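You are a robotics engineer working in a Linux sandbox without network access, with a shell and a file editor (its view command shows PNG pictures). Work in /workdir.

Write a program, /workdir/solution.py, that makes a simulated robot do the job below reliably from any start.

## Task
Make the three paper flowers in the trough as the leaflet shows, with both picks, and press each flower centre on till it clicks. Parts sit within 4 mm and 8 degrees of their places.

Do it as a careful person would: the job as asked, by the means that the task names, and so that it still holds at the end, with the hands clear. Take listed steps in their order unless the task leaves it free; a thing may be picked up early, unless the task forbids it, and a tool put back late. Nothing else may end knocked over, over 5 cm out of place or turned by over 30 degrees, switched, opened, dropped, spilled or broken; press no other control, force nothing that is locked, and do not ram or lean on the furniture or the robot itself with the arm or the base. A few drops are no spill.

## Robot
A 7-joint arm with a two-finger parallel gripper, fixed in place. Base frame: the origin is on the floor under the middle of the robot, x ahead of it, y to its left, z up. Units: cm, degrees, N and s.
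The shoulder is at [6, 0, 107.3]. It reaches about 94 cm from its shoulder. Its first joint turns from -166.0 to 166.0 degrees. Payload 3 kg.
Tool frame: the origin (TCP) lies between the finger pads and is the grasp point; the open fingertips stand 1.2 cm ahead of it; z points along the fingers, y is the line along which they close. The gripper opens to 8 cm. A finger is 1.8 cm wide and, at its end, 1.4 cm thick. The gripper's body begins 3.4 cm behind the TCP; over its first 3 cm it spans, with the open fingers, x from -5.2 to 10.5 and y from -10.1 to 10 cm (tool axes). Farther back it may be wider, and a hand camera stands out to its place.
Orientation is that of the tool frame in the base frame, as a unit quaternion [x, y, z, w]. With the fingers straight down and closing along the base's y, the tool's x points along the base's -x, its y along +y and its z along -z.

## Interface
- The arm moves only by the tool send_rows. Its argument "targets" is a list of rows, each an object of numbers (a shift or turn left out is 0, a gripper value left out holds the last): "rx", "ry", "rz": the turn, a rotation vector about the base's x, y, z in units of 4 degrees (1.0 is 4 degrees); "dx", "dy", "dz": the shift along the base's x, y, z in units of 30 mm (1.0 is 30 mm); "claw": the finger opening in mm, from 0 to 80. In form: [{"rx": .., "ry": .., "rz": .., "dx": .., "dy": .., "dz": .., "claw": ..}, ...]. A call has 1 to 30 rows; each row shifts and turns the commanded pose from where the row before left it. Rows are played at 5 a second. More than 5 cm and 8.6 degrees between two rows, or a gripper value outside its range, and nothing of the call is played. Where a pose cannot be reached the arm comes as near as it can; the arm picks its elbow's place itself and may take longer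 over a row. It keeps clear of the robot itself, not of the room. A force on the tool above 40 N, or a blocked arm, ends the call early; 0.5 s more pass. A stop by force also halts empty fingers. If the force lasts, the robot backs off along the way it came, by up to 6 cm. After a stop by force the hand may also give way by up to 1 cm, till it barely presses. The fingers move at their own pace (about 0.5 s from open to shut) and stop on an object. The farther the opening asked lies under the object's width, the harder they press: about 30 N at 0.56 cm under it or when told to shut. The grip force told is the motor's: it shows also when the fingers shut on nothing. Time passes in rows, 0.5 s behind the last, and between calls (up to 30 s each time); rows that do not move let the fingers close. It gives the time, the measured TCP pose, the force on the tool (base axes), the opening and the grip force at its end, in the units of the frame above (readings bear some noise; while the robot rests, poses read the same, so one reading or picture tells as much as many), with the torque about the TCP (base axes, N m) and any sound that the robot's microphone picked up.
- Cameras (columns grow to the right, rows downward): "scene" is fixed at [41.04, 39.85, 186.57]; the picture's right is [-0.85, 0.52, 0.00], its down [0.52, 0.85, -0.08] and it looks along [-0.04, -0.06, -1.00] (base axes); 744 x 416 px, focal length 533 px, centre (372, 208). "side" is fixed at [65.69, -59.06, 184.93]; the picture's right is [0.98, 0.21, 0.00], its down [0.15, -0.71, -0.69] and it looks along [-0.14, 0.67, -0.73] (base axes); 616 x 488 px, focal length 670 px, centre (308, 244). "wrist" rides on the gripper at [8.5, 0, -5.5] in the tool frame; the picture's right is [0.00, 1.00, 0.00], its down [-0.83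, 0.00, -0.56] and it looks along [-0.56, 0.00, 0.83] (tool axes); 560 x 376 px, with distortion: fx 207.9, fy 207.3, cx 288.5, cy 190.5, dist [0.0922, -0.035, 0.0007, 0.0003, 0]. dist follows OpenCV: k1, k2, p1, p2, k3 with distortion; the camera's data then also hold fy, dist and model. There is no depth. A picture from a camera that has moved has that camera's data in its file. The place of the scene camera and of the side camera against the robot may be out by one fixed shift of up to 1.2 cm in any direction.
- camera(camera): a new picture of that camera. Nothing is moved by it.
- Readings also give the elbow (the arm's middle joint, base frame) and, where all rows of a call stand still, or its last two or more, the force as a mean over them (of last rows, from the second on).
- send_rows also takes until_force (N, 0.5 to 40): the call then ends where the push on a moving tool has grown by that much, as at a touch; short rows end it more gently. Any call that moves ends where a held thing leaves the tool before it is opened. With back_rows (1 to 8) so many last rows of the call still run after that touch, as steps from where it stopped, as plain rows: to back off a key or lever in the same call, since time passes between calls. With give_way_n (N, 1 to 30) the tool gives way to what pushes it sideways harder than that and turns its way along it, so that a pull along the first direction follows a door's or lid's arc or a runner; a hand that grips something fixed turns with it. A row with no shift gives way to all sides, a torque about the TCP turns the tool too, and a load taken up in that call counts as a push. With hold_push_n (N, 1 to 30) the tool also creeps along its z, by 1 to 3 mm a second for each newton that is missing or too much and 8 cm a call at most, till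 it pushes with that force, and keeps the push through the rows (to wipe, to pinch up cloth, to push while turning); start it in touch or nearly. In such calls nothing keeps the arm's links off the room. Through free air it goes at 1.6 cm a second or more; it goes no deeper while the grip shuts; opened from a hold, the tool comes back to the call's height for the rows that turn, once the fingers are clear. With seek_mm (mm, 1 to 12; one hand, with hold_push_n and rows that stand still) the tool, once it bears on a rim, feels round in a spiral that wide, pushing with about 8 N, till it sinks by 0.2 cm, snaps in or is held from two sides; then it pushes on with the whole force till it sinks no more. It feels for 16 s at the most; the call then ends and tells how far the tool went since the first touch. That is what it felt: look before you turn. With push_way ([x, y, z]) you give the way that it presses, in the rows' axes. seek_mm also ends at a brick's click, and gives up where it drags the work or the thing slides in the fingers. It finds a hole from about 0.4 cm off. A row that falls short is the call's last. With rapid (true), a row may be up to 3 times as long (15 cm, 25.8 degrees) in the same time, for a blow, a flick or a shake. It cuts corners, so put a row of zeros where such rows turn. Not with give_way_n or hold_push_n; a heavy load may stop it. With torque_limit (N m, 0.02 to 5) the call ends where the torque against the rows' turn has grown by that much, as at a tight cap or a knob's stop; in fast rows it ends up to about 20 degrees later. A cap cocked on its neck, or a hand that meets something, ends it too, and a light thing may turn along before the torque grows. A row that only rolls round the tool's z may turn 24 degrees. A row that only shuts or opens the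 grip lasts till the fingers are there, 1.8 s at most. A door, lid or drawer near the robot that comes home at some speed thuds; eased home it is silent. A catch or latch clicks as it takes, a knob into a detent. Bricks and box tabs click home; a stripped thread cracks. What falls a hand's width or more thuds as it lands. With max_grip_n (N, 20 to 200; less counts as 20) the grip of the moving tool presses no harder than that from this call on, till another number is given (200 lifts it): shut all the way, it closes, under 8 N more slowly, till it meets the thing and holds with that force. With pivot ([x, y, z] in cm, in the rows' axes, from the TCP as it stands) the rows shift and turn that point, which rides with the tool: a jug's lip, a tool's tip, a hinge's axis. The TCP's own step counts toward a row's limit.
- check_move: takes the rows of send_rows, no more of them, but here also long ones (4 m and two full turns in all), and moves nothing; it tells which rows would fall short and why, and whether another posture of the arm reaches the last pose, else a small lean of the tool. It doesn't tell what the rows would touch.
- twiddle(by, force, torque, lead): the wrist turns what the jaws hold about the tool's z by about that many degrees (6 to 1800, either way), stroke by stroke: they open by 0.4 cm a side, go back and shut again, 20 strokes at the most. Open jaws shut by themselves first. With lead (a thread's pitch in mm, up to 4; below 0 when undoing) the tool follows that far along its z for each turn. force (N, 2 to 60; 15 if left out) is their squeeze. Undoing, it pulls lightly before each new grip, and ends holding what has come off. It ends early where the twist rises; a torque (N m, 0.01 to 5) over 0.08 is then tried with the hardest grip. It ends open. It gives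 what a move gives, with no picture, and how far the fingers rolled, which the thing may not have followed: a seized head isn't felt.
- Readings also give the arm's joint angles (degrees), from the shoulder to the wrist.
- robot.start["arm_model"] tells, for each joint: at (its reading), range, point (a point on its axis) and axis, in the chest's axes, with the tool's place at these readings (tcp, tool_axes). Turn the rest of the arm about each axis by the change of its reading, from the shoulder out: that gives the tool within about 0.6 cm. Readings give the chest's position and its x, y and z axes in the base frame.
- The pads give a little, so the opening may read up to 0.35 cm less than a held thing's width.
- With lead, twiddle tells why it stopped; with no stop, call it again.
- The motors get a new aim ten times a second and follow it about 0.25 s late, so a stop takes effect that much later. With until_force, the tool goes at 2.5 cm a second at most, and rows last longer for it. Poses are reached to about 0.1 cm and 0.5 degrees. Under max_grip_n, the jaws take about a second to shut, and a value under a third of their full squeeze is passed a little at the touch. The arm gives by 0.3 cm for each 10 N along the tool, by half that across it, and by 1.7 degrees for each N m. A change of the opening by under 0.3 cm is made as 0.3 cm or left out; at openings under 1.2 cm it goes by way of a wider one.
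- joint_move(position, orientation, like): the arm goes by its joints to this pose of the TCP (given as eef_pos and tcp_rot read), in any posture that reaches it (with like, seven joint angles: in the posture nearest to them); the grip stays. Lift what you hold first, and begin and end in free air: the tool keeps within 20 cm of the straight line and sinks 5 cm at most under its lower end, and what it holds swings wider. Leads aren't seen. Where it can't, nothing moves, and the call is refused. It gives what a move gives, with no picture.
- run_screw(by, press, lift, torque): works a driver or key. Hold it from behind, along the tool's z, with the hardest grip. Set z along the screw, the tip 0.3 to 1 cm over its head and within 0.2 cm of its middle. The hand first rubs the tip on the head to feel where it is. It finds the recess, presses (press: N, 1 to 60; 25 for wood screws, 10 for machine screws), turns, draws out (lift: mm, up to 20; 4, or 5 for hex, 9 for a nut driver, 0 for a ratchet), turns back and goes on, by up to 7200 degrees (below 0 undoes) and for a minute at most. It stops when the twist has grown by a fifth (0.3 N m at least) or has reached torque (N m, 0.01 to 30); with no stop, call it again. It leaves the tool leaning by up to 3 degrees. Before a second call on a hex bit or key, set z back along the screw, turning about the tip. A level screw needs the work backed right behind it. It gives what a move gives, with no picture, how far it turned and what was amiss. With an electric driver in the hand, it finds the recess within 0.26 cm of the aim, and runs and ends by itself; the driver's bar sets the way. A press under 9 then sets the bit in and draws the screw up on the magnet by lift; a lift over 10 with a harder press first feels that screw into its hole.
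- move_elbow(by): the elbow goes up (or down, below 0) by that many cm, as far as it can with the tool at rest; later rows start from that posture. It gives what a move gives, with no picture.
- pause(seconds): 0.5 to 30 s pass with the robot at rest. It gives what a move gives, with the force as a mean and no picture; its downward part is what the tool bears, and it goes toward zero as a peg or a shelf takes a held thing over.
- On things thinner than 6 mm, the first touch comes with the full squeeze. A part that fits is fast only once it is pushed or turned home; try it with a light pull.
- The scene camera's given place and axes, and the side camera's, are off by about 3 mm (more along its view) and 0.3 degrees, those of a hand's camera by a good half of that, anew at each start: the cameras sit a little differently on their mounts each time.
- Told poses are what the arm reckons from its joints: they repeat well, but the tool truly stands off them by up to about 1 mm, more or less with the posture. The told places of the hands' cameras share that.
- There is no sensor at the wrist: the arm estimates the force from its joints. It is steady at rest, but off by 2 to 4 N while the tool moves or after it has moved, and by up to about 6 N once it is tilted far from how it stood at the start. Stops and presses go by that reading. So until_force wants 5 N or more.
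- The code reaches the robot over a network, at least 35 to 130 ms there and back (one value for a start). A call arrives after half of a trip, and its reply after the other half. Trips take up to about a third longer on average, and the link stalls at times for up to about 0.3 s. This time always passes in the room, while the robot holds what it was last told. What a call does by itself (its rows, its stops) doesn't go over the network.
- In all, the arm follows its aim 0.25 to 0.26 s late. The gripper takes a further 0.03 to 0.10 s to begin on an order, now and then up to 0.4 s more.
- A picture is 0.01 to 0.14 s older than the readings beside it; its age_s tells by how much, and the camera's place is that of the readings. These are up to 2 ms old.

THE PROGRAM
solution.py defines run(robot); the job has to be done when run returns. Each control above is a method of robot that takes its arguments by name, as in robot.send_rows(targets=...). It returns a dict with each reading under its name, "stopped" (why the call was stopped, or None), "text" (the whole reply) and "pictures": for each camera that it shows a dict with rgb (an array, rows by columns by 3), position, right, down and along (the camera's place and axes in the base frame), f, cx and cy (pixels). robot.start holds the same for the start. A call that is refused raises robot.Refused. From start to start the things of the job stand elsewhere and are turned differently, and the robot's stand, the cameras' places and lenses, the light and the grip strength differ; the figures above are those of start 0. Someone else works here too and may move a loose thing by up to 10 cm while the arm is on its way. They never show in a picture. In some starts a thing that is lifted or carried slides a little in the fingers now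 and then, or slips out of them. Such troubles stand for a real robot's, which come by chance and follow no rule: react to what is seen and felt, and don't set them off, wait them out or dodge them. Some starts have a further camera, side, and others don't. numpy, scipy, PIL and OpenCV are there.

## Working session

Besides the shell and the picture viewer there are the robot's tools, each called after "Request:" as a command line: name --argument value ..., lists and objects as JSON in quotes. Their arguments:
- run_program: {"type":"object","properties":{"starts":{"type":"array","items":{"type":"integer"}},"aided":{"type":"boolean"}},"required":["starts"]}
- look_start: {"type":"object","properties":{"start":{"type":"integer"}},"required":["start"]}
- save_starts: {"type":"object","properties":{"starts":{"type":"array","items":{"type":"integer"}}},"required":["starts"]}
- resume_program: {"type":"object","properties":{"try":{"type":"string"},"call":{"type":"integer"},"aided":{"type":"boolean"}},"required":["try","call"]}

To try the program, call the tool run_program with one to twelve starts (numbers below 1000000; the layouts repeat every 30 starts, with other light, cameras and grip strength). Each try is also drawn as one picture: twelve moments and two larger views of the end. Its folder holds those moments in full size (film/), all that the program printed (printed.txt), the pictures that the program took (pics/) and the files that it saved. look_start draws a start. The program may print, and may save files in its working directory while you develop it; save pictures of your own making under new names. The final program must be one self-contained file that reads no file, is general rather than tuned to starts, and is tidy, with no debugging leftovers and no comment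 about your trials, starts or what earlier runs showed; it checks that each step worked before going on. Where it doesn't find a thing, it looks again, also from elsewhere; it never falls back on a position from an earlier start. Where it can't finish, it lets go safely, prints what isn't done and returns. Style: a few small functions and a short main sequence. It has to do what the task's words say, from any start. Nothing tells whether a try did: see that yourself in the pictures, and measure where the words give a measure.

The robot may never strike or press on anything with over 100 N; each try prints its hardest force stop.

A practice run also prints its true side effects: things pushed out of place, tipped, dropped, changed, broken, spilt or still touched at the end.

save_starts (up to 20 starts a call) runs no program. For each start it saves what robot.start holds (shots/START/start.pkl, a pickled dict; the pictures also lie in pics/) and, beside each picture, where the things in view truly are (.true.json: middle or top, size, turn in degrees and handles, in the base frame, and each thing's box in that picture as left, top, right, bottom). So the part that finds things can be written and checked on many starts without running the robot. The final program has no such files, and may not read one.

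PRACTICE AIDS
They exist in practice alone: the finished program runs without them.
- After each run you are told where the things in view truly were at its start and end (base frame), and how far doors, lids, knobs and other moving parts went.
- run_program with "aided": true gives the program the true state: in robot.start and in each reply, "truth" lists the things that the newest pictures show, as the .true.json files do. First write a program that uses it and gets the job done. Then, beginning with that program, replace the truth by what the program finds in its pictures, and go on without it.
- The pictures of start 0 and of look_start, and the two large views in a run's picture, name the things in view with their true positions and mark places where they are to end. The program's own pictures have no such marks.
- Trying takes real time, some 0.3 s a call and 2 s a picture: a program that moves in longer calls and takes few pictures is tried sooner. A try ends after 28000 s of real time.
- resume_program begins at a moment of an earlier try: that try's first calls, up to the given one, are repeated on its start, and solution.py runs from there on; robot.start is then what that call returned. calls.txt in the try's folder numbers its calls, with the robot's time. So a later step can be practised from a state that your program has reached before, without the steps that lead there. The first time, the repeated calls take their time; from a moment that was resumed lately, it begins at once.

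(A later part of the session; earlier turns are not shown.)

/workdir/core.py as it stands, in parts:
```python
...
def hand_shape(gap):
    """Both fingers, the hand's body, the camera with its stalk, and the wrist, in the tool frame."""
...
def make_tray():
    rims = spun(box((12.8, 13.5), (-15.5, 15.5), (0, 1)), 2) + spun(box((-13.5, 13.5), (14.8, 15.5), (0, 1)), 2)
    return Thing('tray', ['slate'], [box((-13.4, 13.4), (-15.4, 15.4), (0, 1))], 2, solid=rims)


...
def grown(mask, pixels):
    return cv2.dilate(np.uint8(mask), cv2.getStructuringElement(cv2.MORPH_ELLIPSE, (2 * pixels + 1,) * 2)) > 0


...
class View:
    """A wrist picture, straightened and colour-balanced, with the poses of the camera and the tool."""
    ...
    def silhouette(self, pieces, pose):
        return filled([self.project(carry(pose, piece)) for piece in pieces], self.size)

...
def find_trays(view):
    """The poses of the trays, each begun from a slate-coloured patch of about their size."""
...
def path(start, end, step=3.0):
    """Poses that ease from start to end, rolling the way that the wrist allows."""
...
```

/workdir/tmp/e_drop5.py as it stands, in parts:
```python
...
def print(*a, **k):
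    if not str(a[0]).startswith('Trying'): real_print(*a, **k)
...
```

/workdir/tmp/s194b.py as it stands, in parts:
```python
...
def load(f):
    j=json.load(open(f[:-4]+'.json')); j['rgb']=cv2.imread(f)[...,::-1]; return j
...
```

Request:
run_program --starts '[194,1056,1085,1067,1144,1109,1003,1086,1108,1023]'

```text
start 194: the program ran to its end; ended at 1364 s after 1403 calls; force stops 0; side effects: none; picture: runs/075_start194/film.png
truly, at the start (base frame, cm): flower trough middle [51.9, 45.1, 77.4], turned 144.0 degrees; short stem middle [77.6, 30.5, 79.9], turned -39.0 degrees; leaf pair middle [27.7, 53.0, 76.7], turned -63.0 degrees; large petal ring middle [36.4, 70.4, 76.9], turned -53.0 degrees; small petal ring middle [34.4, 58.2, 76.8], turned -53.0 degrees; long stem middle [82.7, 26.4, 81.4], turned -39.0 degrees; leaf pair middle [22.5, 59.8, 76.7], turned -48.0 degrees; large petal ring middle [31.3, 77.1, 76.9], turned -53.0 degrees; small petal ring middle [29.3, 64.9, 76.8], turned -53.0 degrees; medium stem middle [72.6, 34.6, 80.6], turned -39.0 degrees; leaf pair middle [17.4, 66.5, 76.7], turned -33.0 degrees; large petal ring middle [41.7, 63.6, 76.9], turned -53.0 degrees; small petal ring middle [24.2, 71.7, 76.8], turned -53.0 degrees; heart pick middle [74.7, 21.3, 78.3], turned -39.0 degrees; butterfly pick middle [68.9, 26.0, 78.3], turned -39.0 degrees; flower centre middle [79.3, 14.8, 76.3], turned 143.0 degrees
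truly, at the end (base frame, cm): flower trough middle [51.9, 45.1, 77.4], turned 144.0 degrees; short stem middle [57.6, 40.2, 81.5], turned 26.0 degrees; leaf pair middle [57.7, 40.2, 81.5], turned -16.0 degrees; large petal ring middle [57.6, 40.2, 83.9], turned -36.0 degrees; small petal ring middle [57.6, 40.2, 84.7], turned -35.0 degrees; long stem middle [51.6, 44.6, 83.0], turned 23.0 degrees; leaf pair middle [51.6, 44.6, 81.5], turned -14.0 degrees; large petal ring middle [51.6, 44.6, 86.9], turned -37.0 degrees; small petal ring middle [51.5, 44.6, 87.7], turned -82.0 degrees; medium stem middle [45.6, 49.1, 82.2], turned -8.0 degrees; leaf pair middle [45.6, 49.1, 81.5], turned 162.0 degrees; large petal ring middle [45.6, 49.1, 85.4], turned -1.0 degrees; small petal ring middle [45.6, 49.0, 86.2], turned -72.0 degrees; heart pick middle [56.1, 44.5, 79.9], turned -36.0 degrees; butterfly pick middle [50.1, 49.0, 79.9], turned -38.0 degrees; flower centre middle [57.6, 40.2, 85.9], turned -19.0 degrees
Trying again: the orange ring did not go on
Trying again: the yellow centre is not in the hand
calls 1403 pics 217 cpu 160 done 17

start 1056: the program ran to its end; ended at 15 s after 21 calls; force stops 0; side effects: none; picture: runs/075_start1056/film.png
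truly, at the start (base frame, cm): flower trough middle [45.9, 35.0, 77.4], turned -126.0 degrees; short stem middle [73.6, 26.2, 79.9], turned -45.0 degrees; leaf pair middle [26.5, 47.8, 76.7], turned -58.0 degrees; large petal ring middle [33.8, 65.9, 76.9], turned -48.0 degrees; small petal ring middle [32.8, 53.5, 76.8], turned -48.0 degrees; long stem middle [78.2, 21.6, 81.4], turned -45.0 degrees; leaf pair middle [20.8, 54.2, 76.7], turned -43.0 degrees; large petal ring middle [28.1, 72.2, 76.9], turned -48.0 degrees; small petal ring middle [27.1, 59.9, 76.8], turned -48.0 degrees; medium stem middle [69.0, 30.8, 80.6], turned -45.0 degrees; leaf pair middle [15.1, 60.5, 76.7], turned -28.0 degrees; large petal ring middle [39.6, 59.5, 76.9], turned -48.0 degrees; small petal ring middle [21.5, 66.1, 76.8], turned -48.0 degrees; heart pick middle [69.7, 17.4, 78.3], turned -45.0 degrees; butterfly pick middle [64.4, 22.7, 78.3], turned -45.0 degrees; flower centre middle [81.4, 14.9, 76.3], turned -170.0 degrees
truly, at the end (base frame, cm): flower trough middle [45.9, 35.0, 77.4], turned -126.0 degrees; short stem middle [73.6, 26.2, 79.9], turned -45.0 degrees; leaf pair middle [26.5, 47.8, 76.7], turned -58.0 degrees; large petal ring middle [33.8, 65.9, 76.9], turned -48.0 degrees; small petal ring middle [32.8, 53.5, 76.8], turned -48.0 degrees; long stem middle [78.2, 21.6, 81.4], turned -45.0 degrees; leaf pair middle [20.8, 54.2, 76.7], turned -43.0 degrees; large petal ring middle [28.1, 72.2, 76.9], turned -48.0 degrees; small petal ring middle [27.1, 59.9, 76.8], turned -48.0 degrees; medium stem middle [69.0, 30.8, 80.6], turned -45.0 degrees; leaf pair middle [15.1, 60.5, 76.7], turned -28.0 degrees; large petal ring middle [39.6, 59.5, 76.9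], turned -48.0 degrees; small petal ring middle [21.5, 66.1, 76.8], turned -48.0 degrees; heart pick middle [69.7, 17.4, 78.3], turned -45.0 degrees; butterfly pick middle [64.4, 22.7, 78.3], turned -45.0 degrees; flower centre middle [81.4, 14.9, 76.3], turned -170.0 degrees
Not done (the trays and the trough were not all found): red pick, teal pick, dark green stem, light brown stem, light green stem, green leaves, green leaves, green leaves, pink ring, yellow ring, blue ring, white ring, orange ring, purple ring, yellow centre, brown centre, cream centre
calls 21 pics 10 cpu 1 done 0

start 1085: the program ran to its end; ended at 14 s after 21 calls; force stops 0; side effects: none; picture: runs/075_start1085/film.png
truly, at the start (base frame, cm): flower trough middle [46.4, 41.6, 77.4], turned 22.0 degrees; short stem middle [77.4, 29.1, 79.9], turned -48.0 degrees; leaf pair middle [25.1, 57.6, 76.7], turned -57.0 degrees; large petal ring middle [32.2, 75.8, 76.9], turned -47.0 degrees; small petal ring middle [31.3, 63.4, 76.8], turned -47.0 degrees; long stem middle [81.8, 24.3, 81.4], turned -48.0 degrees; leaf pair middle [19.3, 63.9, 76.7], turned -42.0 degrees; large petal ring middle [26.4, 82.0, 76.9], turned -47.0 degrees; small petal ring middle [25.6, 69.7, 76.8], turned -47.0 degrees; medium stem middle [73.1, 33.9, 80.6], turned -48.0 degrees; leaf pair middle [13.5, 70.1, 76.7], turned -27.0 degrees; large petal ring middle [38.0, 69.5, 76.9], turned -47.0 degrees; small petal ring middle [19.8, 75.8, 76.8], turned -47.0 degrees; heart pick middle [73.1, 20.5, 78.3], turned -48.0 degrees; butterfly pick middle [68.0, 26.1, 78.3], turned -48.0 degrees; flower centre middle [76.1, 23.4, 76.3], turned 110.0 degrees
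truly, at the end (base frame, cm): flower trough middle [46.4, 41.6, 77.4], turned 22.0 degrees; short stem middle [77.4, 29.1, 79.9], turned -48.0 degrees; leaf pair middle [25.1, 57.6, 76.7], turned -57.0 degrees; large petal ring middle [32.2, 75.8, 76.9], turned -47.0 degrees; small petal ring middle [31.3, 63.4, 76.8], turned -47.0 degrees; long stem middle [81.8, 24.3, 81.4], turned -48.0 degrees; leaf pair middle [19.3, 63.9, 76.7], turned -42.0 degrees; large petal ring middle [26.4, 82.0, 76.9], turned -47.0 degrees; small petal ring middle [25.6, 69.7, 76.8], turned -47.0 degrees; medium stem middle [73.1, 33.9, 80.6], turned -48.0 degrees; leaf pair middle [13.5, 70.1, 76.7], turned -27.0 degrees; large petal ring middle [38.0, 69.5, 76.9], turned -47.0 degrees; small petal ring middle [19.8, 75.8, 76.8], turned -47.0 degrees; heart pick middle [73.1, 20.5, 78.3], turned -48.0 degrees; butterfly pick middle [68.0, 26.1, 78.3], turned -48.0 degrees; flower centre middle [76.1, 23.4, 76.3], turned 110.0 degrees
Not done (the trays and the trough were not all found): red pick, teal pick, dark green stem, light brown stem, light green stem, green leaves, green leaves, green leaves, pink ring, yellow ring, blue ring, white ring, orange ring, purple ring, yellow centre, brown centre, cream centre
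calls 21 pics 10 cpu 1 done 0

start 1067: the program ran to its end; ended at 899 s after 803 calls; force stops 0; side effects: none; picture: runs/075_start1067/film.png
truly, at the start (base frame, cm): flower trough middle [49.1, 50.6, 77.4], turned -126.0 degrees; short stem middle [77.0, 32.3, 79.9], turned -42.0 degrees; leaf pair middle [28.9, 53.3, 76.7], turned -58.0 degrees; large petal ring middle [36.1, 71.3, 76.9], turned -48.0 degrees; small petal ring middle [35.2, 59.0, 76.8], turned -48.0 degrees; long stem middle [81.9, 27.9, 81.4], turned -42.0 degrees; leaf pair middle [23.2, 59.5, 76.7], turned -43.0 degrees; large petal ring middle [30.4, 77.6, 76.9], turned -48.0 degrees; small petal ring middle [29.5, 65.3, 76.8], turned -48.0 degrees; medium stem middle [72.1, 36.6, 80.6], turned -42.0 degrees; leaf pair middle [17.5, 65.8, 76.7], turned -28.0 degrees; large petal ring middle [41.9, 65.0, 76.9], turned -48.0 degrees; small petal ring middle [23.8, 71.5, 76.8], turned -48.0 degrees; heart pick middle [73.6, 23.2, 78.3], turned -42.0 degrees; butterfly pick middle [68.0, 28.2, 78.3], turned -42.0 degrees; flower centre middle [61.1, 20.5, 76.3], turned -137.0 degrees
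truly, at the end (base frame, cm): flower trough middle [49.1, 50.6, 77.4], turned -126.0 degrees; short stem middle [54.0, 56.3, 81.5], turned -16.0 degrees; leaf pair middle [54.0, 56.2, 81.5], turned -105.0 degrees; large petal ring middle [54.1, 56.3, 83.9], turned -125.0 degrees; small petal ring middle [54.1, 56.3, 84.7], turned -64.0 degrees; long stem middle [49.6, 50.2, 83.0], turned 22.0 degrees; leaf pair middle [49.6, 50.2, 81.5], turned -106.0 degrees; large petal ring middle [49.6, 50.2, 86.9], turned -89.0 degrees; small petal ring middle [49.6, 50.2, 87.7], turned -35.0 degrees; medium stem middle [45.2, 44.1, 82.2], turned -36.0 degrees; leaf pair middle [45.2, 44.2, 81.5], turned -105.0 degrees; large petal ring middle [45.1, 44.1, 85.4], turned -126.0 degrees; small petal ring middle [45.2, 44.1, 86.2], turned -53.0 degrees; heart pick middle [49.7, 54.8, 79.9], turned 54.0 degrees; butterfly pick middle [45.3, 48.7, 79.9], turned 54.0 degrees; flower centre middle [54.0, 56.3, 85.9], turned -115.0 degrees
calls 803 pics 180 cpu 72 done 17

start 1144: the program ran to its end; ended at 1030 s after 792 calls; force stops 0; side effects: none; picture: runs/075_start1144/film.png
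truly, at the start (base frame, cm): flower trough middle [51.1, 31.4, 77.4], turned 161.0 degrees; short stem middle [82.5, 19.7, 79.9], turned -44.0 degrees; leaf pair middle [28.3, 45.5, 76.7], turned -60.0 degrees; large petal ring middle [36.2, 63.3, 76.9], turned -50.0 degrees; small petal ring middle [34.8, 51.0, 76.8], turned -50.0 degrees; long stem middle [87.2, 15.2, 81.4], turned -44.0 degrees; leaf pair middle [22.8, 51.9, 76.7], turned -45.0 degrees; large petal ring middle [30.6, 69.7, 76.9], turned -50.0 degrees; small petal ring middle [29.3, 57.4, 76.8], turned -50.0 degrees; medium stem middle [77.9, 24.2, 80.6], turned -44.0 degrees; leaf pair middle [17.3, 58.4, 76.7], turned -30.0 degrees; large petal ring middle [41.7, 56.7, 76.9], turned -50.0 degrees; small petal ring middle [23.8, 63.9, 76.8], turned -50.0 degrees; heart pick middle [78.8, 10.8, 78.3], turned -44.0 degrees; butterfly pick middle [73.4, 16.0, 78.3], turned -44.0 degrees; flower centre middle [77.9, 5.3, 76.3], turned 41.0 degrees
truly, at the end (base frame, cm): flower trough middle [51.1, 31.4, 77.4], turned 161.0 degrees; short stem middle [58.0, 28.3, 81.5], turned -49.0 degrees; leaf pair middle [58.0, 28.3, 81.5], turned 0.0 degrees; large petal ring middle [58.0, 28.4, 83.9], turned -139.0 degrees; small petal ring middle [58.0, 28.4, 84.7], turned -140.0 degrees; long stem middle [50.9, 30.8, 83.0], turned -6.0 degrees; leaf pair middle [50.9, 30.8, 81.5], turned -179.0 degrees; large petal ring middle [50.9, 30.8, 86.9], turned -127.0 degrees; small petal ring middle [50.9, 30.8, 87.7], turned -108.0 degrees; medium stem middle [43.8, 33.3, 82.2], turned 11.0 degrees; leaf pair middle [43.8, 33.3, 81.5], turned -178.0 degrees; large petal ring middle [43.9, 33.2, 85.4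], turned -55.0 degrees; small petal ring middle [43.9, 33.3, 86.2], turned -54.0 degrees; heart pick middle [55.3, 32.0, 79.9], turned -19.0 degrees; butterfly pick middle [48.2, 34.5, 79.9], turned -20.0 degrees; flower centre middle [58.0, 28.3, 85.9], turned 68.0 degrees
Trying again: the yellow centre is not in the hand
calls 792 pics 193 cpu 96 done 17

start 1109: the program ran to its end; ended at 975 s after 826 calls; force stops 0; side effects: none; picture: runs/075_start1109/film.png
truly, at the start (base frame, cm): flower trough middle [64.3, 34.3, 77.4], turned -177.0 degrees; short stem middle [89.7, 20.2, 79.9], turned -46.0 degrees; leaf pair middle [41.7, 41.3, 76.7], turned -59.0 degrees; large petal ring middle [49.4, 59.1, 76.9], turned -49.0 degrees; small petal ring middle [48.1, 46.8, 76.8], turned -49.0 degrees; long stem middle [94.2, 15.5, 81.4], turned -46.0 degrees; leaf pair middle [36.1, 47.7, 76.7], turned -44.0 degrees; large petal ring middle [43.9, 65.6, 76.9], turned -49.0 degrees; small petal ring middle [42.6, 53.3, 76.8], turned -49.0 degrees; medium stem middle [85.2, 24.9, 80.6], turned -46.0 degrees; leaf pair middle [30.6, 54.2, 76.7], turned -29.0 degrees; large petal ring middle [55.0, 52.6, 76.9], turned -49.0 degrees; small petal ring middle [37.1, 59.7, 76.8], turned -49.0 degrees; heart pick middle [85.7, 11.4, 78.3], turned -46.0 degrees; butterfly pick middle [80.5, 16.8, 78.3], turned -46.0 degrees; flower centre middle [77.9, 11.2, 76.3], turned 66.0 degrees
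truly, at the end (base frame, cm): flower trough middle [64.3, 34.3, 77.4], turned -177.0 degrees; short stem middle [71.8, 34.0, 81.5], turned 45.0 degrees; leaf pair middle [71.8, 34.0, 81.5], turned -157.0 degrees; large petal ring middle [71.8, 34.0, 83.9], turned -119.0 degrees; small petal ring middle [71.8, 34.0, 84.7], turned -118.0 degrees; long stem middle [64.3, 33.6, 83.0], turned -16.0 degrees; leaf pair middle [56.8, 33.3, 81.5], turned -156.0 degrees; large petal ring middle [64.3, 33.6, 86.9], turned -106.0 degrees; small petal ring middle [64.3, 33.7, 87.7], turned -42.0 degrees; medium stem middle [56.8, 33.3, 82.2], turned -42.0 degrees; leaf pair middle [64.2, 33.6, 81.5], turned -158.0 degrees; large petal ring middle [56.7, 33.3, 85.4], turned -178.0 degrees; small petal ring middle [56.8, 33.3, 86.2], turned -105.0 degrees; heart pick middle [67.9, 36.4, 79.9], turned 3.0 degrees; butterfly pick middle [60.4, 36.1, 79.9], turned 3.0 degrees; flower centre middle [71.8, 34.0, 85.9], turned 81.0 degrees
calls 826 pics 181 cpu 80 done 17

start 1003: the program ran to its end; ended at 30 s after 23 calls; force stops 0; side effects: none; picture: runs/075_start1003/film.png
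truly, at the start (base frame, cm): flower trough middle [48.9, 39.6, 77.4], turned 8.0 degrees; short stem middle [77.9, 24.0, 79.9], turned -50.0 degrees; leaf pair middle [31.0, 46.6, 76.7], turned -50.0 degrees; large petal ring middle [35.7, 65.5, 76.9], turned -40.0 degrees; small petal ring middle [36.5, 53.2, 76.8], turned -40.0 degrees; long stem middle [82.1, 19.0, 81.4], turned -50.0 degrees; leaf pair middle [24.5, 52.1, 76.7], turned -35.0 degrees; large petal ring middle [29.2, 71.0, 76.9], turned -40.0 degrees; small petal ring middle [29.9, 58.6, 76.8], turned -40.0 degrees; medium stem middle [73.7, 29.0, 80.6], turned -50.0 degrees; leaf pair middle [18.0, 57.5, 76.7], turned -20.0 degrees; large petal ring middle [42.3, 60.0, 76.9], turned -40.0 degrees; small petal ring middle [23.5, 64.0, 76.8], turned -40.0 degrees; heart pick middle [73.2, 15.6, 78.3], turned -50.0 degrees; butterfly pick middle [68.4, 21.3, 78.3], turned -50.0 degrees; flower centre middle [72.0, 0.8, 76.3], turned 175.0 degrees
truly, at the end (base frame, cm): flower trough middle [48.9, 39.6, 77.4], turned 8.0 degrees; short stem middle [77.9, 24.0, 79.9], turned -50.0 degrees; leaf pair middle [31.0, 46.6, 76.7], turned -50.0 degrees; large petal ring middle [35.7, 65.5, 76.9], turned -40.0 degrees; small petal ring middle [36.5, 53.2, 76.8], turned -40.0 degrees; long stem middle [82.1, 19.0, 81.4], turned -50.0 degrees; leaf pair middle [24.5, 52.1, 76.7], turned -35.0 degrees; large petal ring middle [29.2, 71.0, 76.9], turned -40.0 degrees; small petal ring middle [29.9, 58.6, 76.8], turned -40.0 degrees; medium stem middle [73.7, 29.0, 80.6], turned -50.0 degrees; leaf pair middle [18.0, 57.5, 76.7], turned -20.0 degrees; large petal ring middle [42.3, 60.0, 76.9], turned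 -40.0 degrees; small petal ring middle [23.5, 64.0, 76.8], turned -40.0 degrees; heart pick middle [73.2, 15.6, 78.3], turned -50.0 degrees; butterfly pick middle [68.4, 21.3, 78.3], turned -50.0 degrees; flower centre middle [72.0, 0.8, 76.3], turned 175.0 degrees
Not done (the trough was not found): red pick, teal pick, dark green stem, light brown stem, light green stem, green leaves, green leaves, green leaves, pink ring, yellow ring, blue ring, white ring, orange ring, purple ring, yellow centre, brown centre, cream centre
calls 23 pics 11 cpu 9 done 0

start 1086: the program ran to its end; ended at 1054 s after 856 calls; force stops 0; side effects: none; picture: runs/075_start1086/film.png
truly, at the start (base frame, cm): flower trough middle [45.9, 35.0, 77.4], turned -126.0 degrees; short stem middle [73.6, 26.2, 79.9], turned -45.0 degrees; leaf pair middle [26.5, 47.8, 76.7], turned -58.0 degrees; large petal ring middle [33.8, 65.9, 76.9], turned -48.0 degrees; small petal ring middle [32.8, 53.5, 76.8], turned -48.0 degrees; long stem middle [78.2, 21.6, 81.4], turned -45.0 degrees; leaf pair middle [20.8, 54.2, 76.7], turned -43.0 degrees; large petal ring middle [28.1, 72.2, 76.9], turned -48.0 degrees; small petal ring middle [27.1, 59.9, 76.8], turned -48.0 degrees; medium stem middle [69.0, 30.8, 80.6], turned -45.0 degrees; leaf pair middle [15.1, 60.5, 76.7], turned -28.0 degrees; large petal ring middle [39.6, 59.5, 76.9], turned -48.0 degrees; small petal ring middle [21.5, 66.1, 76.8], turned -48.0 degrees; heart pick middle [69.7, 17.4, 78.3], turned -45.0 degrees; butterfly pick middle [64.4, 22.7, 78.3], turned -45.0 degrees; flower centre middle [81.4, 14.9, 76.3], turned -170.0 degrees
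truly, at the end (base frame, cm): flower trough middle [45.9, 35.0, 77.4], turned -126.0 degrees; short stem middle [50.8, 40.7, 81.5], turned -22.0 degrees; leaf pair middle [50.8, 40.7, 81.5], turned -104.0 degrees; large petal ring middle [50.7, 40.7, 83.9], turned -126.0 degrees; small petal ring middle [50.8, 40.8, 84.7], turned -65.0 degrees; long stem middle [46.3, 34.7, 83.0], turned -25.0 degrees; leaf pair middle [46.3, 34.7, 81.5], turned -104.0 degrees; large petal ring middle [46.4, 34.7, 86.9], turned -90.0 degrees; small petal ring middle [46.3, 34.7, 87.7], turned -80.0 degrees; medium stem middle [41.9, 28.6, 82.2], turned -35.0 degrees; leaf pair middle [41.9, 28.6, 81.5], turned -105.0 degrees; large petal ring middle [41.9, 28.6, 85.4], turned -126.0 degrees; small petal ring middle [42.0, 28.6, 86.2], turned -53.0 degrees; heart pick middle [46.4, 39.2, 79.9], turned 54.0 degrees; butterfly pick middle [42.0, 33.2, 79.9], turned 54.0 degrees; flower centre middle [50.8, 40.7, 85.9], turned -129.0 degrees
Trying again: the cream centre is no longer where it was
Trying again: the cream centre is no longer where it was
calls 856 pics 200 cpu 104 done 17

start 1108: the program ran to its end; ended at 946 s after 746 calls; force stops 0; side effects: none; picture: runs/075_start1108/film.png
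truly, at the start (base frame, cm): flower trough middle [56.7, 24.8, 77.4], turned 52.0 degrees; short stem middle [81.6, 13.0, 79.9], turned -49.0 degrees; leaf pair middle [36.1, 33.0, 76.7], turned -54.0 degrees; large petal ring middle [42.3, 51.4, 76.9], turned -44.0 degrees; small petal ring middle [42.0, 39.0, 76.8], turned -44.0 degrees; long stem middle [85.9, 8.1, 81.4], turned -49.0 degrees; leaf pair middle [30.0, 38.9, 76.7], turned -39.0 degrees; large petal ring middle [36.2, 57.4, 76.9], turned -44.0 degrees; small petal ring middle [36.0, 45.0, 76.8], turned -44.0 degrees; medium stem middle [77.3, 17.9, 80.6], turned -49.0 degrees; leaf pair middle [24.0, 44.9, 76.7], turned -24.0 degrees; large petal ring middle [48.4, 45.4, 76.9], turned -44.0 degrees; small petal ring middle [30.0, 50.9, 76.8], turned -44.0 degrees; heart pick middle [77.2, 4.4, 78.3], turned -49.0 degrees; butterfly pick middle [72.2, 10.1, 78.3], turned -49.0 degrees; flower centre middle [86.6, 2.5, 76.3], turned -65.0 degrees
truly, at the end (base frame, cm): flower trough middle [56.7, 24.8, 77.4], turned 52.0 degrees; short stem middle [51.5, 19.2, 81.5], turned -55.0 degrees; leaf pair middle [56.2, 25.1, 81.5], turned -106.0 degrees; large petal ring middle [51.5, 19.2, 83.9], turned -129.0 degrees; small petal ring middle [51.5, 19.3, 84.7], turned -69.0 degrees; long stem middle [56.2, 25.1, 83.0], turned -9.0 degrees; leaf pair middle [60.8, 31.0, 81.5], turned -108.0 degrees; large petal ring middle [56.2, 25.2, 86.9], turned -93.0 degrees; small petal ring middle [56.2, 25.2, 87.7], turned -82.0 degrees; medium stem middle [60.9, 31.0, 82.2], turned -29.0 degrees; leaf pair middle [51.5, 19.2, 81.5], turned -108.0 degrees; large petal ring middle [60.9, 30.9, 85.4],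 turned -91.0 degrees; small petal ring middle [60.9, 31.0, 86.2], turned -91.0 degrees; heart pick middle [55.9, 20.6, 79.9], turned 50.0 degrees; butterfly pick middle [60.6, 26.4, 79.9], turned 52.0 degrees; flower centre middle [51.5, 19.2, 85.9], turned -30.0 degrees
calls 746 pics 176 cpu 75 done 17

start 1023: the program ran to its end; ended at 1292 s after 1240 calls; force stops 0; side effects: none; picture: runs/075_start1023/film.png
truly, at the start (base frame, cm): flower trough middle [53.8, 40.3, 77.4], turned 171.0 degrees; short stem middle [77.0, 22.0, 79.9], turned -46.0 degrees; leaf pair middle [31.0, 46.7, 76.7], turned -55.0 degrees; large petal ring middle [37.5, 65.0, 76.9], turned -45.0 degrees; small petal ring middle [37.1, 52.6, 76.8], turned -45.0 degrees; long stem middle [81.5, 17.3, 81.4], turned -46.0 degrees; leaf pair middle [25.0, 52.7, 76.7], turned -40.0 degrees; large petal ring middle [31.5, 71.1, 76.9], turned -45.0 degrees; small petal ring middle [31.1, 58.7, 76.8], turned -45.0 degrees; medium stem middle [72.5, 26.6, 80.6], turned -46.0 degrees; leaf pair middle [19.1, 58.8, 76.7], turned -25.0 degrees; large petal ring middle [43.5, 58.9, 76.9], turned -45.0 degrees; small petal ring middle [25.2, 64.7, 76.8], turned -45.0 degrees; heart pick middle [73.0, 13.2, 78.3], turned -46.0 degrees; butterfly pick middle [67.7, 18.6, 78.3], turned -46.0 degrees; flower centre middle [90.7, 11.9, 75.8], turned -64.0 degrees
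truly, at the end (base frame, cm): flower trough middle [53.8, 40.3, 77.4], turned 171.0 degrees; short stem middle [61.1, 38.6, 81.5], turned -69.0 degrees; leaf pair middle [53.7, 39.7, 81.5], turned -170.0 degrees; large petal ring middle [61.1, 38.6, 83.9], turned -129.0 degrees; small petal ring middle [61.1, 38.6, 84.7], turned -128.0 degrees; long stem middle [53.7, 39.7, 83.0], turned -11.0 degrees; leaf pair middle [46.3, 40.9, 81.5], turned -169.0 degrees; large petal ring middle [53.7, 39.7, 86.9], turned -80.0 degrees; small petal ring middle [53.7, 39.8, 87.7], turned -53.0 degrees; medium stem middle [46.3, 40.9, 82.2], turned 6.0 degrees; leaf pair middle [61.0, 38.5, 81.5], turned 11.0 degrees; large petal ring middle [46.4, 40.9, 85.4], turned -46.0 degrees; small petal ring middle [46.4, 40.9, 86.2], turned -46.0 degrees; heart pick middle [57.8, 41.7, 79.9], turned -9.0 degrees; butterfly pick middle [50.4, 42.9, 79.9], turned -9.0 degrees; flower centre middle [61.1, 38.6, 85.9], turned 2.0 degrees
calls 1240 pics 222 cpu 155 done 17
```

```bash
cd /workdir && for s in 1056 1085 1003; do grep -v '^    #' runs/075_start$s/log.txt | head -12; done; cat > tmp/s3.py <<'E'
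import sys; sys.path.insert(0,'.')
from core import *
import json, glob
np.set_printoptions(suppress=True, precision=2, linewidth=200)
rows=[]
for s,ks in ((1056,(1,5,9)),(1085,(1,5,9)),(1003,(1,7,8))):
    whites=[]; ims=[]
    for k,f in enumerate(sorted(glob.glob(f'runs/075_start{s}/pics/*_wrist.png'))[1:]):
        j=json.load(open(f[:-4]+'.json')); j['rgb']=cv2.imread(f)[...,::-1]
        v=View(j,8,np.zeros(3),whites); whites.append(v.white)
        print(s,k,v.white, round((j['rgb'].min(2)>250).mean(),2))
        if k in ks: ims.append(j['rgb'][...,::-1])
    rows.append(np.hstack(ims))
cv2.imwrite('tmp/v.png', np.vstack(rows))
E
python3 tmp/s3.py
```

```text
CRASH Traceback (most recent call last):
  File "solution.py", line 1476, in run
    job.survey()
    ~~~~~~~~~~^^
  File "solution.py", line 872, in survey
    raise Trouble('the trays and the trough were not all found')
<run_path>.Trouble: the trays and the trough were not all found

tray 0.32 [23.7  70.42 75.  ] yaw 42.7 tilt 0.0
CRASH Traceback (most recent call last):
  File "solution.py", line 1476, in run
    job.survey()
    ~~~~~~~~~~^^
  File "solution.py", line 872, in survey
    raise Trouble('the trays and the trough were not all found')
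<run_path>.Trouble: the trays and the trough were not all found

tray 0.20 [138.92  19.11  75.  ] yaw 77.1 tilt 0.0
table [35.   18.66 75.  ] yaw 134.8 tilt 0.0 [72.29 16.31 74.98] yaw 129.9 tilt 0.0 [30.29 58.91 75.01] yaw 140.2 tilt 0.0 [-0.3   0.09  0.16]
 p7 leaflet 0.72 [66.93 50.15 75.  ] yaw -41.0 tilt 59.3 
 p8 trough 0.12 [21.72 21.33 75.06] yaw 134.8 tilt 0.0 
 p9 trough 0.12 [19.42 25.93 74.99] yaw -45.2 tilt 0.0 
 p10 trough 0.12 [24.89 18.77 75.02] yaw -45.3 tilt 0.0 
 p11 trough 0.12 [29.63 20.66 74.98] yaw 134.9 tilt 0.0 
CRASH Traceback (most recent call last):
  File "solution.py", line 1476, in run
    job.survey()
    ~~~~~~~~~~^^
  File "solution.py", line 871, in survey
1056 0 [261.28 254.83 251.95] 0.17
1056 1 [259.79 255.   255.11] 0.07
1056 2 [259.89 255.   254.96] 0.08
1056 3 [259.75 255.   255.17] 0.14
1056 4 [260.13 255.   254.39] 0.08
1056 5 [260.09 255.   254.32] 0.08
1056 6 [259.73 254.96 254.45] 0.06
1056 7 [259.74 255.   254.51] 0.09
1056 8 [259.44 254.74 254.78] 0.03
1056 9 [255.74 250.97 250.94] 0.0
1085 0 [260.01 254.49 246.2 ] 0.15
1085 1 [257.4  254.99 254.08] 0.23
1085 2 [257.56 254.92 257.83] 0.1
1085 3 [257.31 255.   260.15] 0.22
1085 4 [257.86 254.94 259.15] 0.11
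1085 5 [257.87 255.   259.3 ] 0.19
1085 6 [258.62 254.99 250.76] 0.13
1085 7 [258.71 254.99 250.09] 0.14
1085 8 [257.32 254.99 260.31] 0.09
1085 9 [257.28 255.   260.45] 0.11
1003 0 [255.32 248.11 230.72] 0.08
1003 1 [263.22 255.   235.07] 0.24
1003 2 [261.46 253.98 235.8 ] 0.08
1003 3 [262.8  254.99 235.22] 0.18
1003 4 [263.47 255.   234.9 ] 0.25
1003 5 [263.5  254.98 235.06] 0.19
1003 6 [264.16 254.97 234.55] 0.24
1003 7 [264.55 255.   234.45] 0.19
1003 8 [263.86 255.   235.08] 0.16
1003 9 [261.09 253.76 234.91] 0.07
1003 10 [265.08 254.95 234.56] 0.12
```

View /workdir/tmp/v.png

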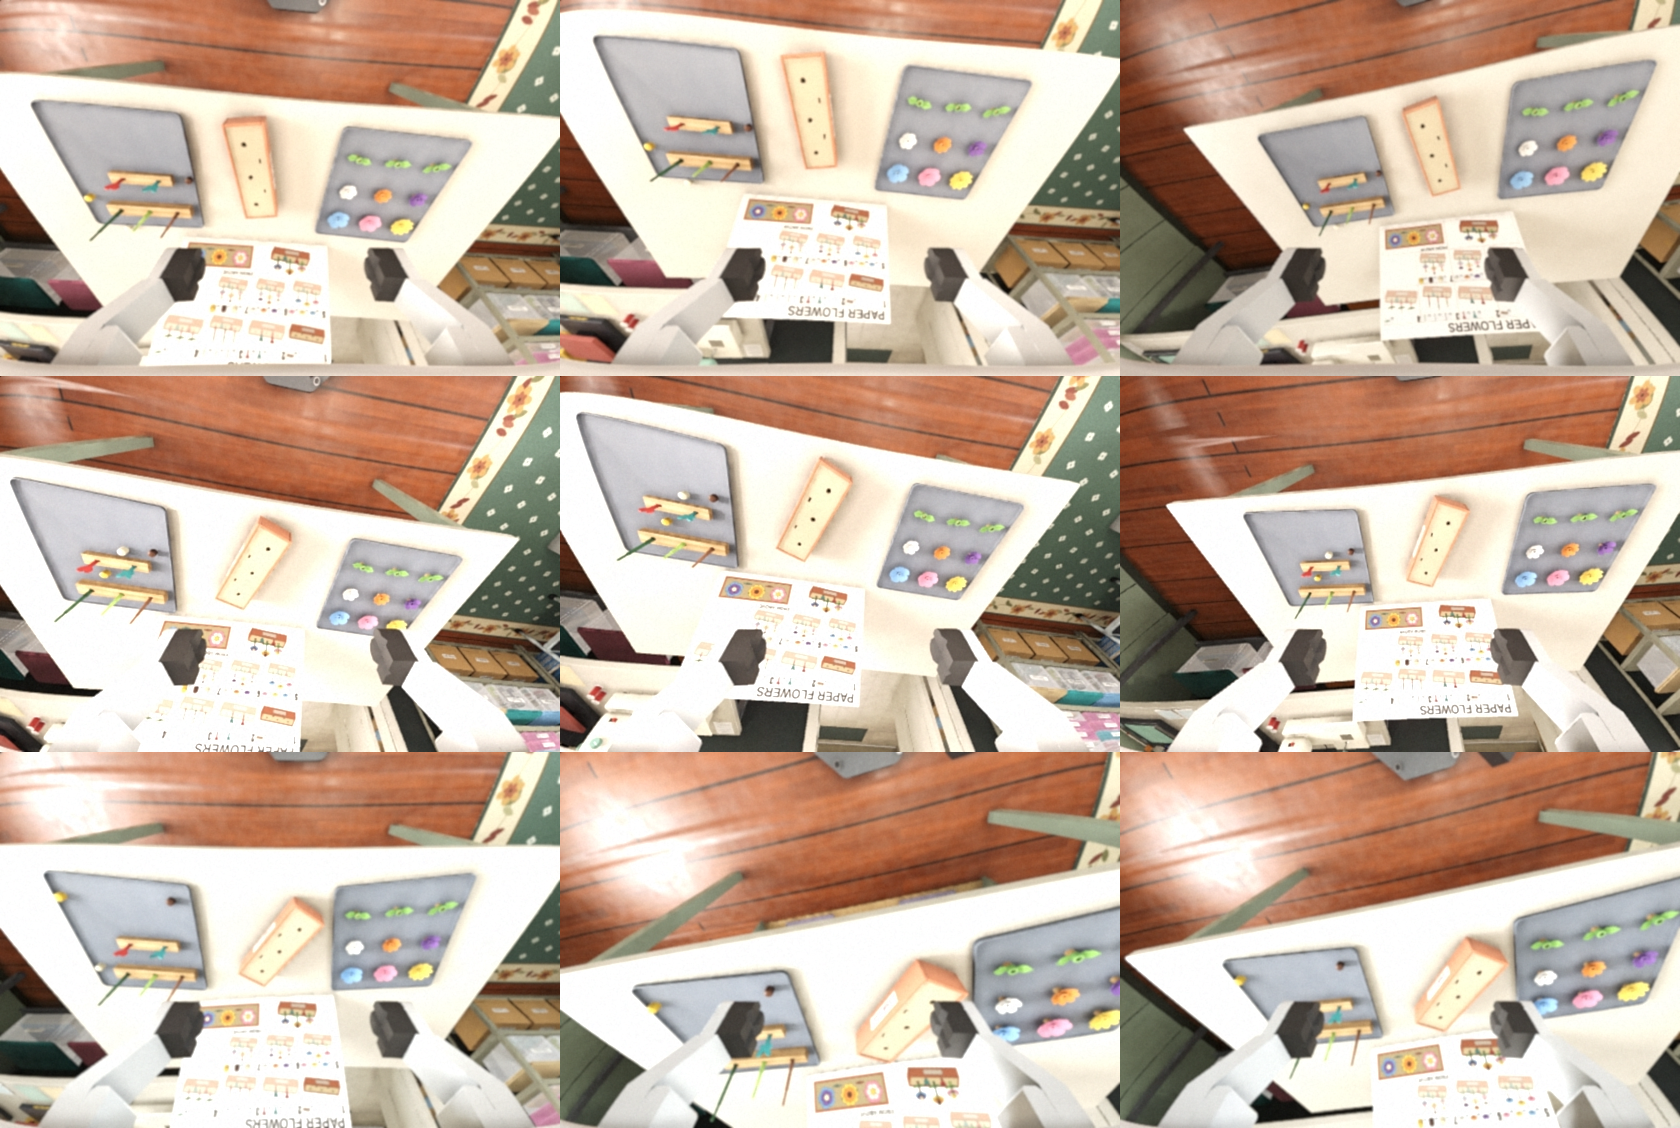

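```bash
cd /workdir && cat > tmp/tipstat.py <<'E'
import sys; sys.path.insert(0,'.')
from off import *
import core, os
R=[];S=[]
for d in sorted(glob.glob('runs/05[6-9]*')+glob.glob('runs/06[06]*')+glob.glob('runs/075*')):
    f=d+'/pics/003_wrist.png'
    if not os.path.exists(f): continue
    j=json.load(open(f[:-4]+'.json')); j['rgb']=cv2.imread(f)[...,::-1]
    v=View(j,8,np.zeros(3))
    raw=v.rgb*v.white
    t=np.median(raw[v.silhouette(hand_shape(8)[:2],v.tool)],0)
    q=v.white/t; R.append([q[0]/q[1],q[2]/q[1],q[1],v.white[1]]); S.append(d)
R=np.array(R); np.set_printoptions(precision=3)
ok=R[:,3]<240
print(ok.sum(),np.percentile(R[ok],[0,5,25,50,75,95,100],axis=0))
for s,r in zip(S,R):
    if r[3]>=235: print(s,r)
E
python3 tmp/tipstat.py
```

```text
73 [[  0.926   0.935   1.184 173.552]
 [  0.943   0.945   1.64  180.734]
 [  0.959   0.978   2.286 199.407]
 [  0.974   0.997   2.738 205.93 ]
 [  0.987   1.01    2.995 218.502]
 [  1.016   1.038   3.496 229.159]
 [  1.038   1.138   3.804 238.042]]
runs/066_start198 [  1.002   1.005   2.653 241.906]
runs/075_start1003 [  0.984   0.991   3.047 248.113]
runs/075_start1056 [  0.948   1.084   2.16  254.834]
runs/075_start1085 [  0.939   1.054   2.221 254.491]
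runs/075_start1086 [  0.955   1.01    2.688 254.581]
runs/075_start1144 [  0.954   0.992   2.009 238.042]
```

```bash
cd /workdir && cat > tmp/tipstat.py <<'E'
import sys; sys.path.insert(0,'.')
from off import *
import core, os
D=[]
for d in sorted(glob.glob('runs/05[6-9]*')+glob.glob('runs/06[06]*')+glob.glob('runs/075*')):
    f=d+'/pics/003_wrist.png'
    if not os.path.exists(f): continue
    j=json.load(open(f[:-4]+'.json')); j['rgb']=cv2.imread(f)[...,::-1]
    v=View(j,8,np.zeros(3))
    raw=v.rgb*v.white
    tip=raw[v.silhouette(hand_shape(8)[:2],v.tool)]
    link=raw[v.silhouette(hand_shape(8)[2:4],v.tool)&~grown(v.silhouette(hand_shape(8)[:2],v.tool),4)]
    P=find_trays(v); tr=None
    if P: 
        m=np.any([v.silhouette(make_tray().pieces,p) for p in P],0)&~v.hidden; tr=raw[m]; tr=np.median(tr/tr[:,1:2],0)
    D.append((d,v.white,tip,link,tr))
np.set_printoptions(precision=3)
def rat(p): return np.median(p/p[:,1:2],0)
F={'tip all':lambda t,l:rat(t),'tip dark':lambda t,l:rat(t[t[:,1]<np.percentile(t[:,1],50)]),'tip mid':lambda t,l:rat(t[(t[:,1]<np.percentile(t[:,1],70))&(t[:,1]>np.percentile(t[:,1],25))]),
 'link':lambda t,l:rat(l[l.max(1)<235]) if (l.max(1)<235).sum()>20 else np.ones(3),'link dark':lambda t,l:rat(l[l[:,1]<np.percentile(l[:,1],50)]),'both':lambda t,l:rat(np.r_[t,l][np.r_[t,l].max(1)<230])}
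for n,f in F.items():
    R=np.array([w/w[1]/f(t,l) for d,w,t,l,tr in D if w[1]<235])
    Q=np.array([tr/f(t,l) for d,w,t,l,tr in D if tr is not None])
    print(n,'white r',np.percentile(R[:,0],[0,5,50,95,100]),'b',np.percentile(R[:,2],[0,5,50,95,100]),'tray r',np.percentile(Q[:,0],[0,5,50,95,100]),'b',np.percentile(Q[:,2],[0,5,50,95,100]))
    print('   ',[(d[-4:],f(t,l)) for d,w,t,l,tr in D if w[1]>245])
Q=np.array([tr/(w/w[1]) for d,w,t,l,tr in D if tr is not None and w[1]<235]); print('white: tray r',np.percentile(Q[:,0],[0,5,50,95,100]),'b',np.percentile(Q[:,2],[0,5,50,95,100]))
E
python3 tmp/tipstat.py
```

```text
tip all white r [0.941 0.95  0.987 1.016 1.026] b [0.946 0.951 0.986 1.012 1.026] tray r [0.912 0.927 0.944 0.959 0.966] b [1.063 1.067 1.089 1.113 1.134]
    [('1003', array([1.036, 1.   , 0.941])), ('1056', array([1.077, 1.   , 0.921])), ('1085', array([1.091, 1.   , 0.926])), ('1086', array([1.052, 1.   , 0.965]))]
tip dark white r [0.905 0.924 0.964 1.007 1.027] b [0.938 0.949 1.002 1.038 1.056] tray r [0.889 0.897 0.921 0.939 0.958] b [1.054 1.065 1.106 1.145 1.161]
    [('1003', array([1.054, 1.   , 0.932])), ('1056', array([1.124, 1.   , 0.898])), ('1085', array([1.114, 1.   , 0.914])), ('1086', array([1.078, 1.   , 0.942]))]
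tip mid white r [0.932 0.941 0.981 1.015 1.027] b [0.937 0.948 0.987 1.018 1.033] tray r [0.906 0.919 0.939 0.956 0.962] b [1.051 1.067 1.092 1.116 1.142]
    [('1003', array([1.045, 1.   , 0.934])), ('1056', array([1.089, 1.   , 0.917])), ('1085', array([1.098, 1.   , 0.919])), ('1086', array([1.064, 1.   , 0.948]))]
link white r [0.989 0.998 1.015 1.026 1.04 ] b [0.929 0.948 0.964 0.979 0.985] tray r [0.941 0.954 0.97  0.989 1.006] b [1.034 1.044 1.065 1.084 1.092]
    [('1003', array([1.001, 1.   , 0.977])), ('1056', array([1.06 , 1.   , 0.932])), ('1085', array([1.022, 1.   , 0.969])), ('1086', array([1.017, 1.   , 0.992]))]
link dark white r [0.969 0.989 1.007 1.02  1.026] b [0.944 0.957 0.974 0.995 1.01 ] tray r [0.933 0.939 0.963 0.98  0.988] b [1.056 1.057 1.073 1.105 1.139]
    [('1003', array([1.006, 1.   , 0.973])), ('1056', array([1.065, 1.   , 0.929])), ('1085', array([1.029, 1.   , 0.964])), ('1086', array([1.022, 1.   , 0.99 ]))]
both white r [0.986 0.997 1.011 1.023 1.035] b [0.933 0.949 0.966 0.984 0.99 ] tray r [0.943 0.95  0.966 0.98  0.998] b [1.04  1.051 1.068 1.086 1.091]
    [('1003', array([1.008, 1.   , 0.972])), ('1056', array([1.076, 1.   , 0.921])), ('1085', array([1.068, 1.   , 0.935])), ('1086', array([1.032, 1.   , 0.975]))]
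white: tray r [0.925 0.938 0.957 0.978 0.987] b [1.076 1.085 1.106 1.132 1.141]
```

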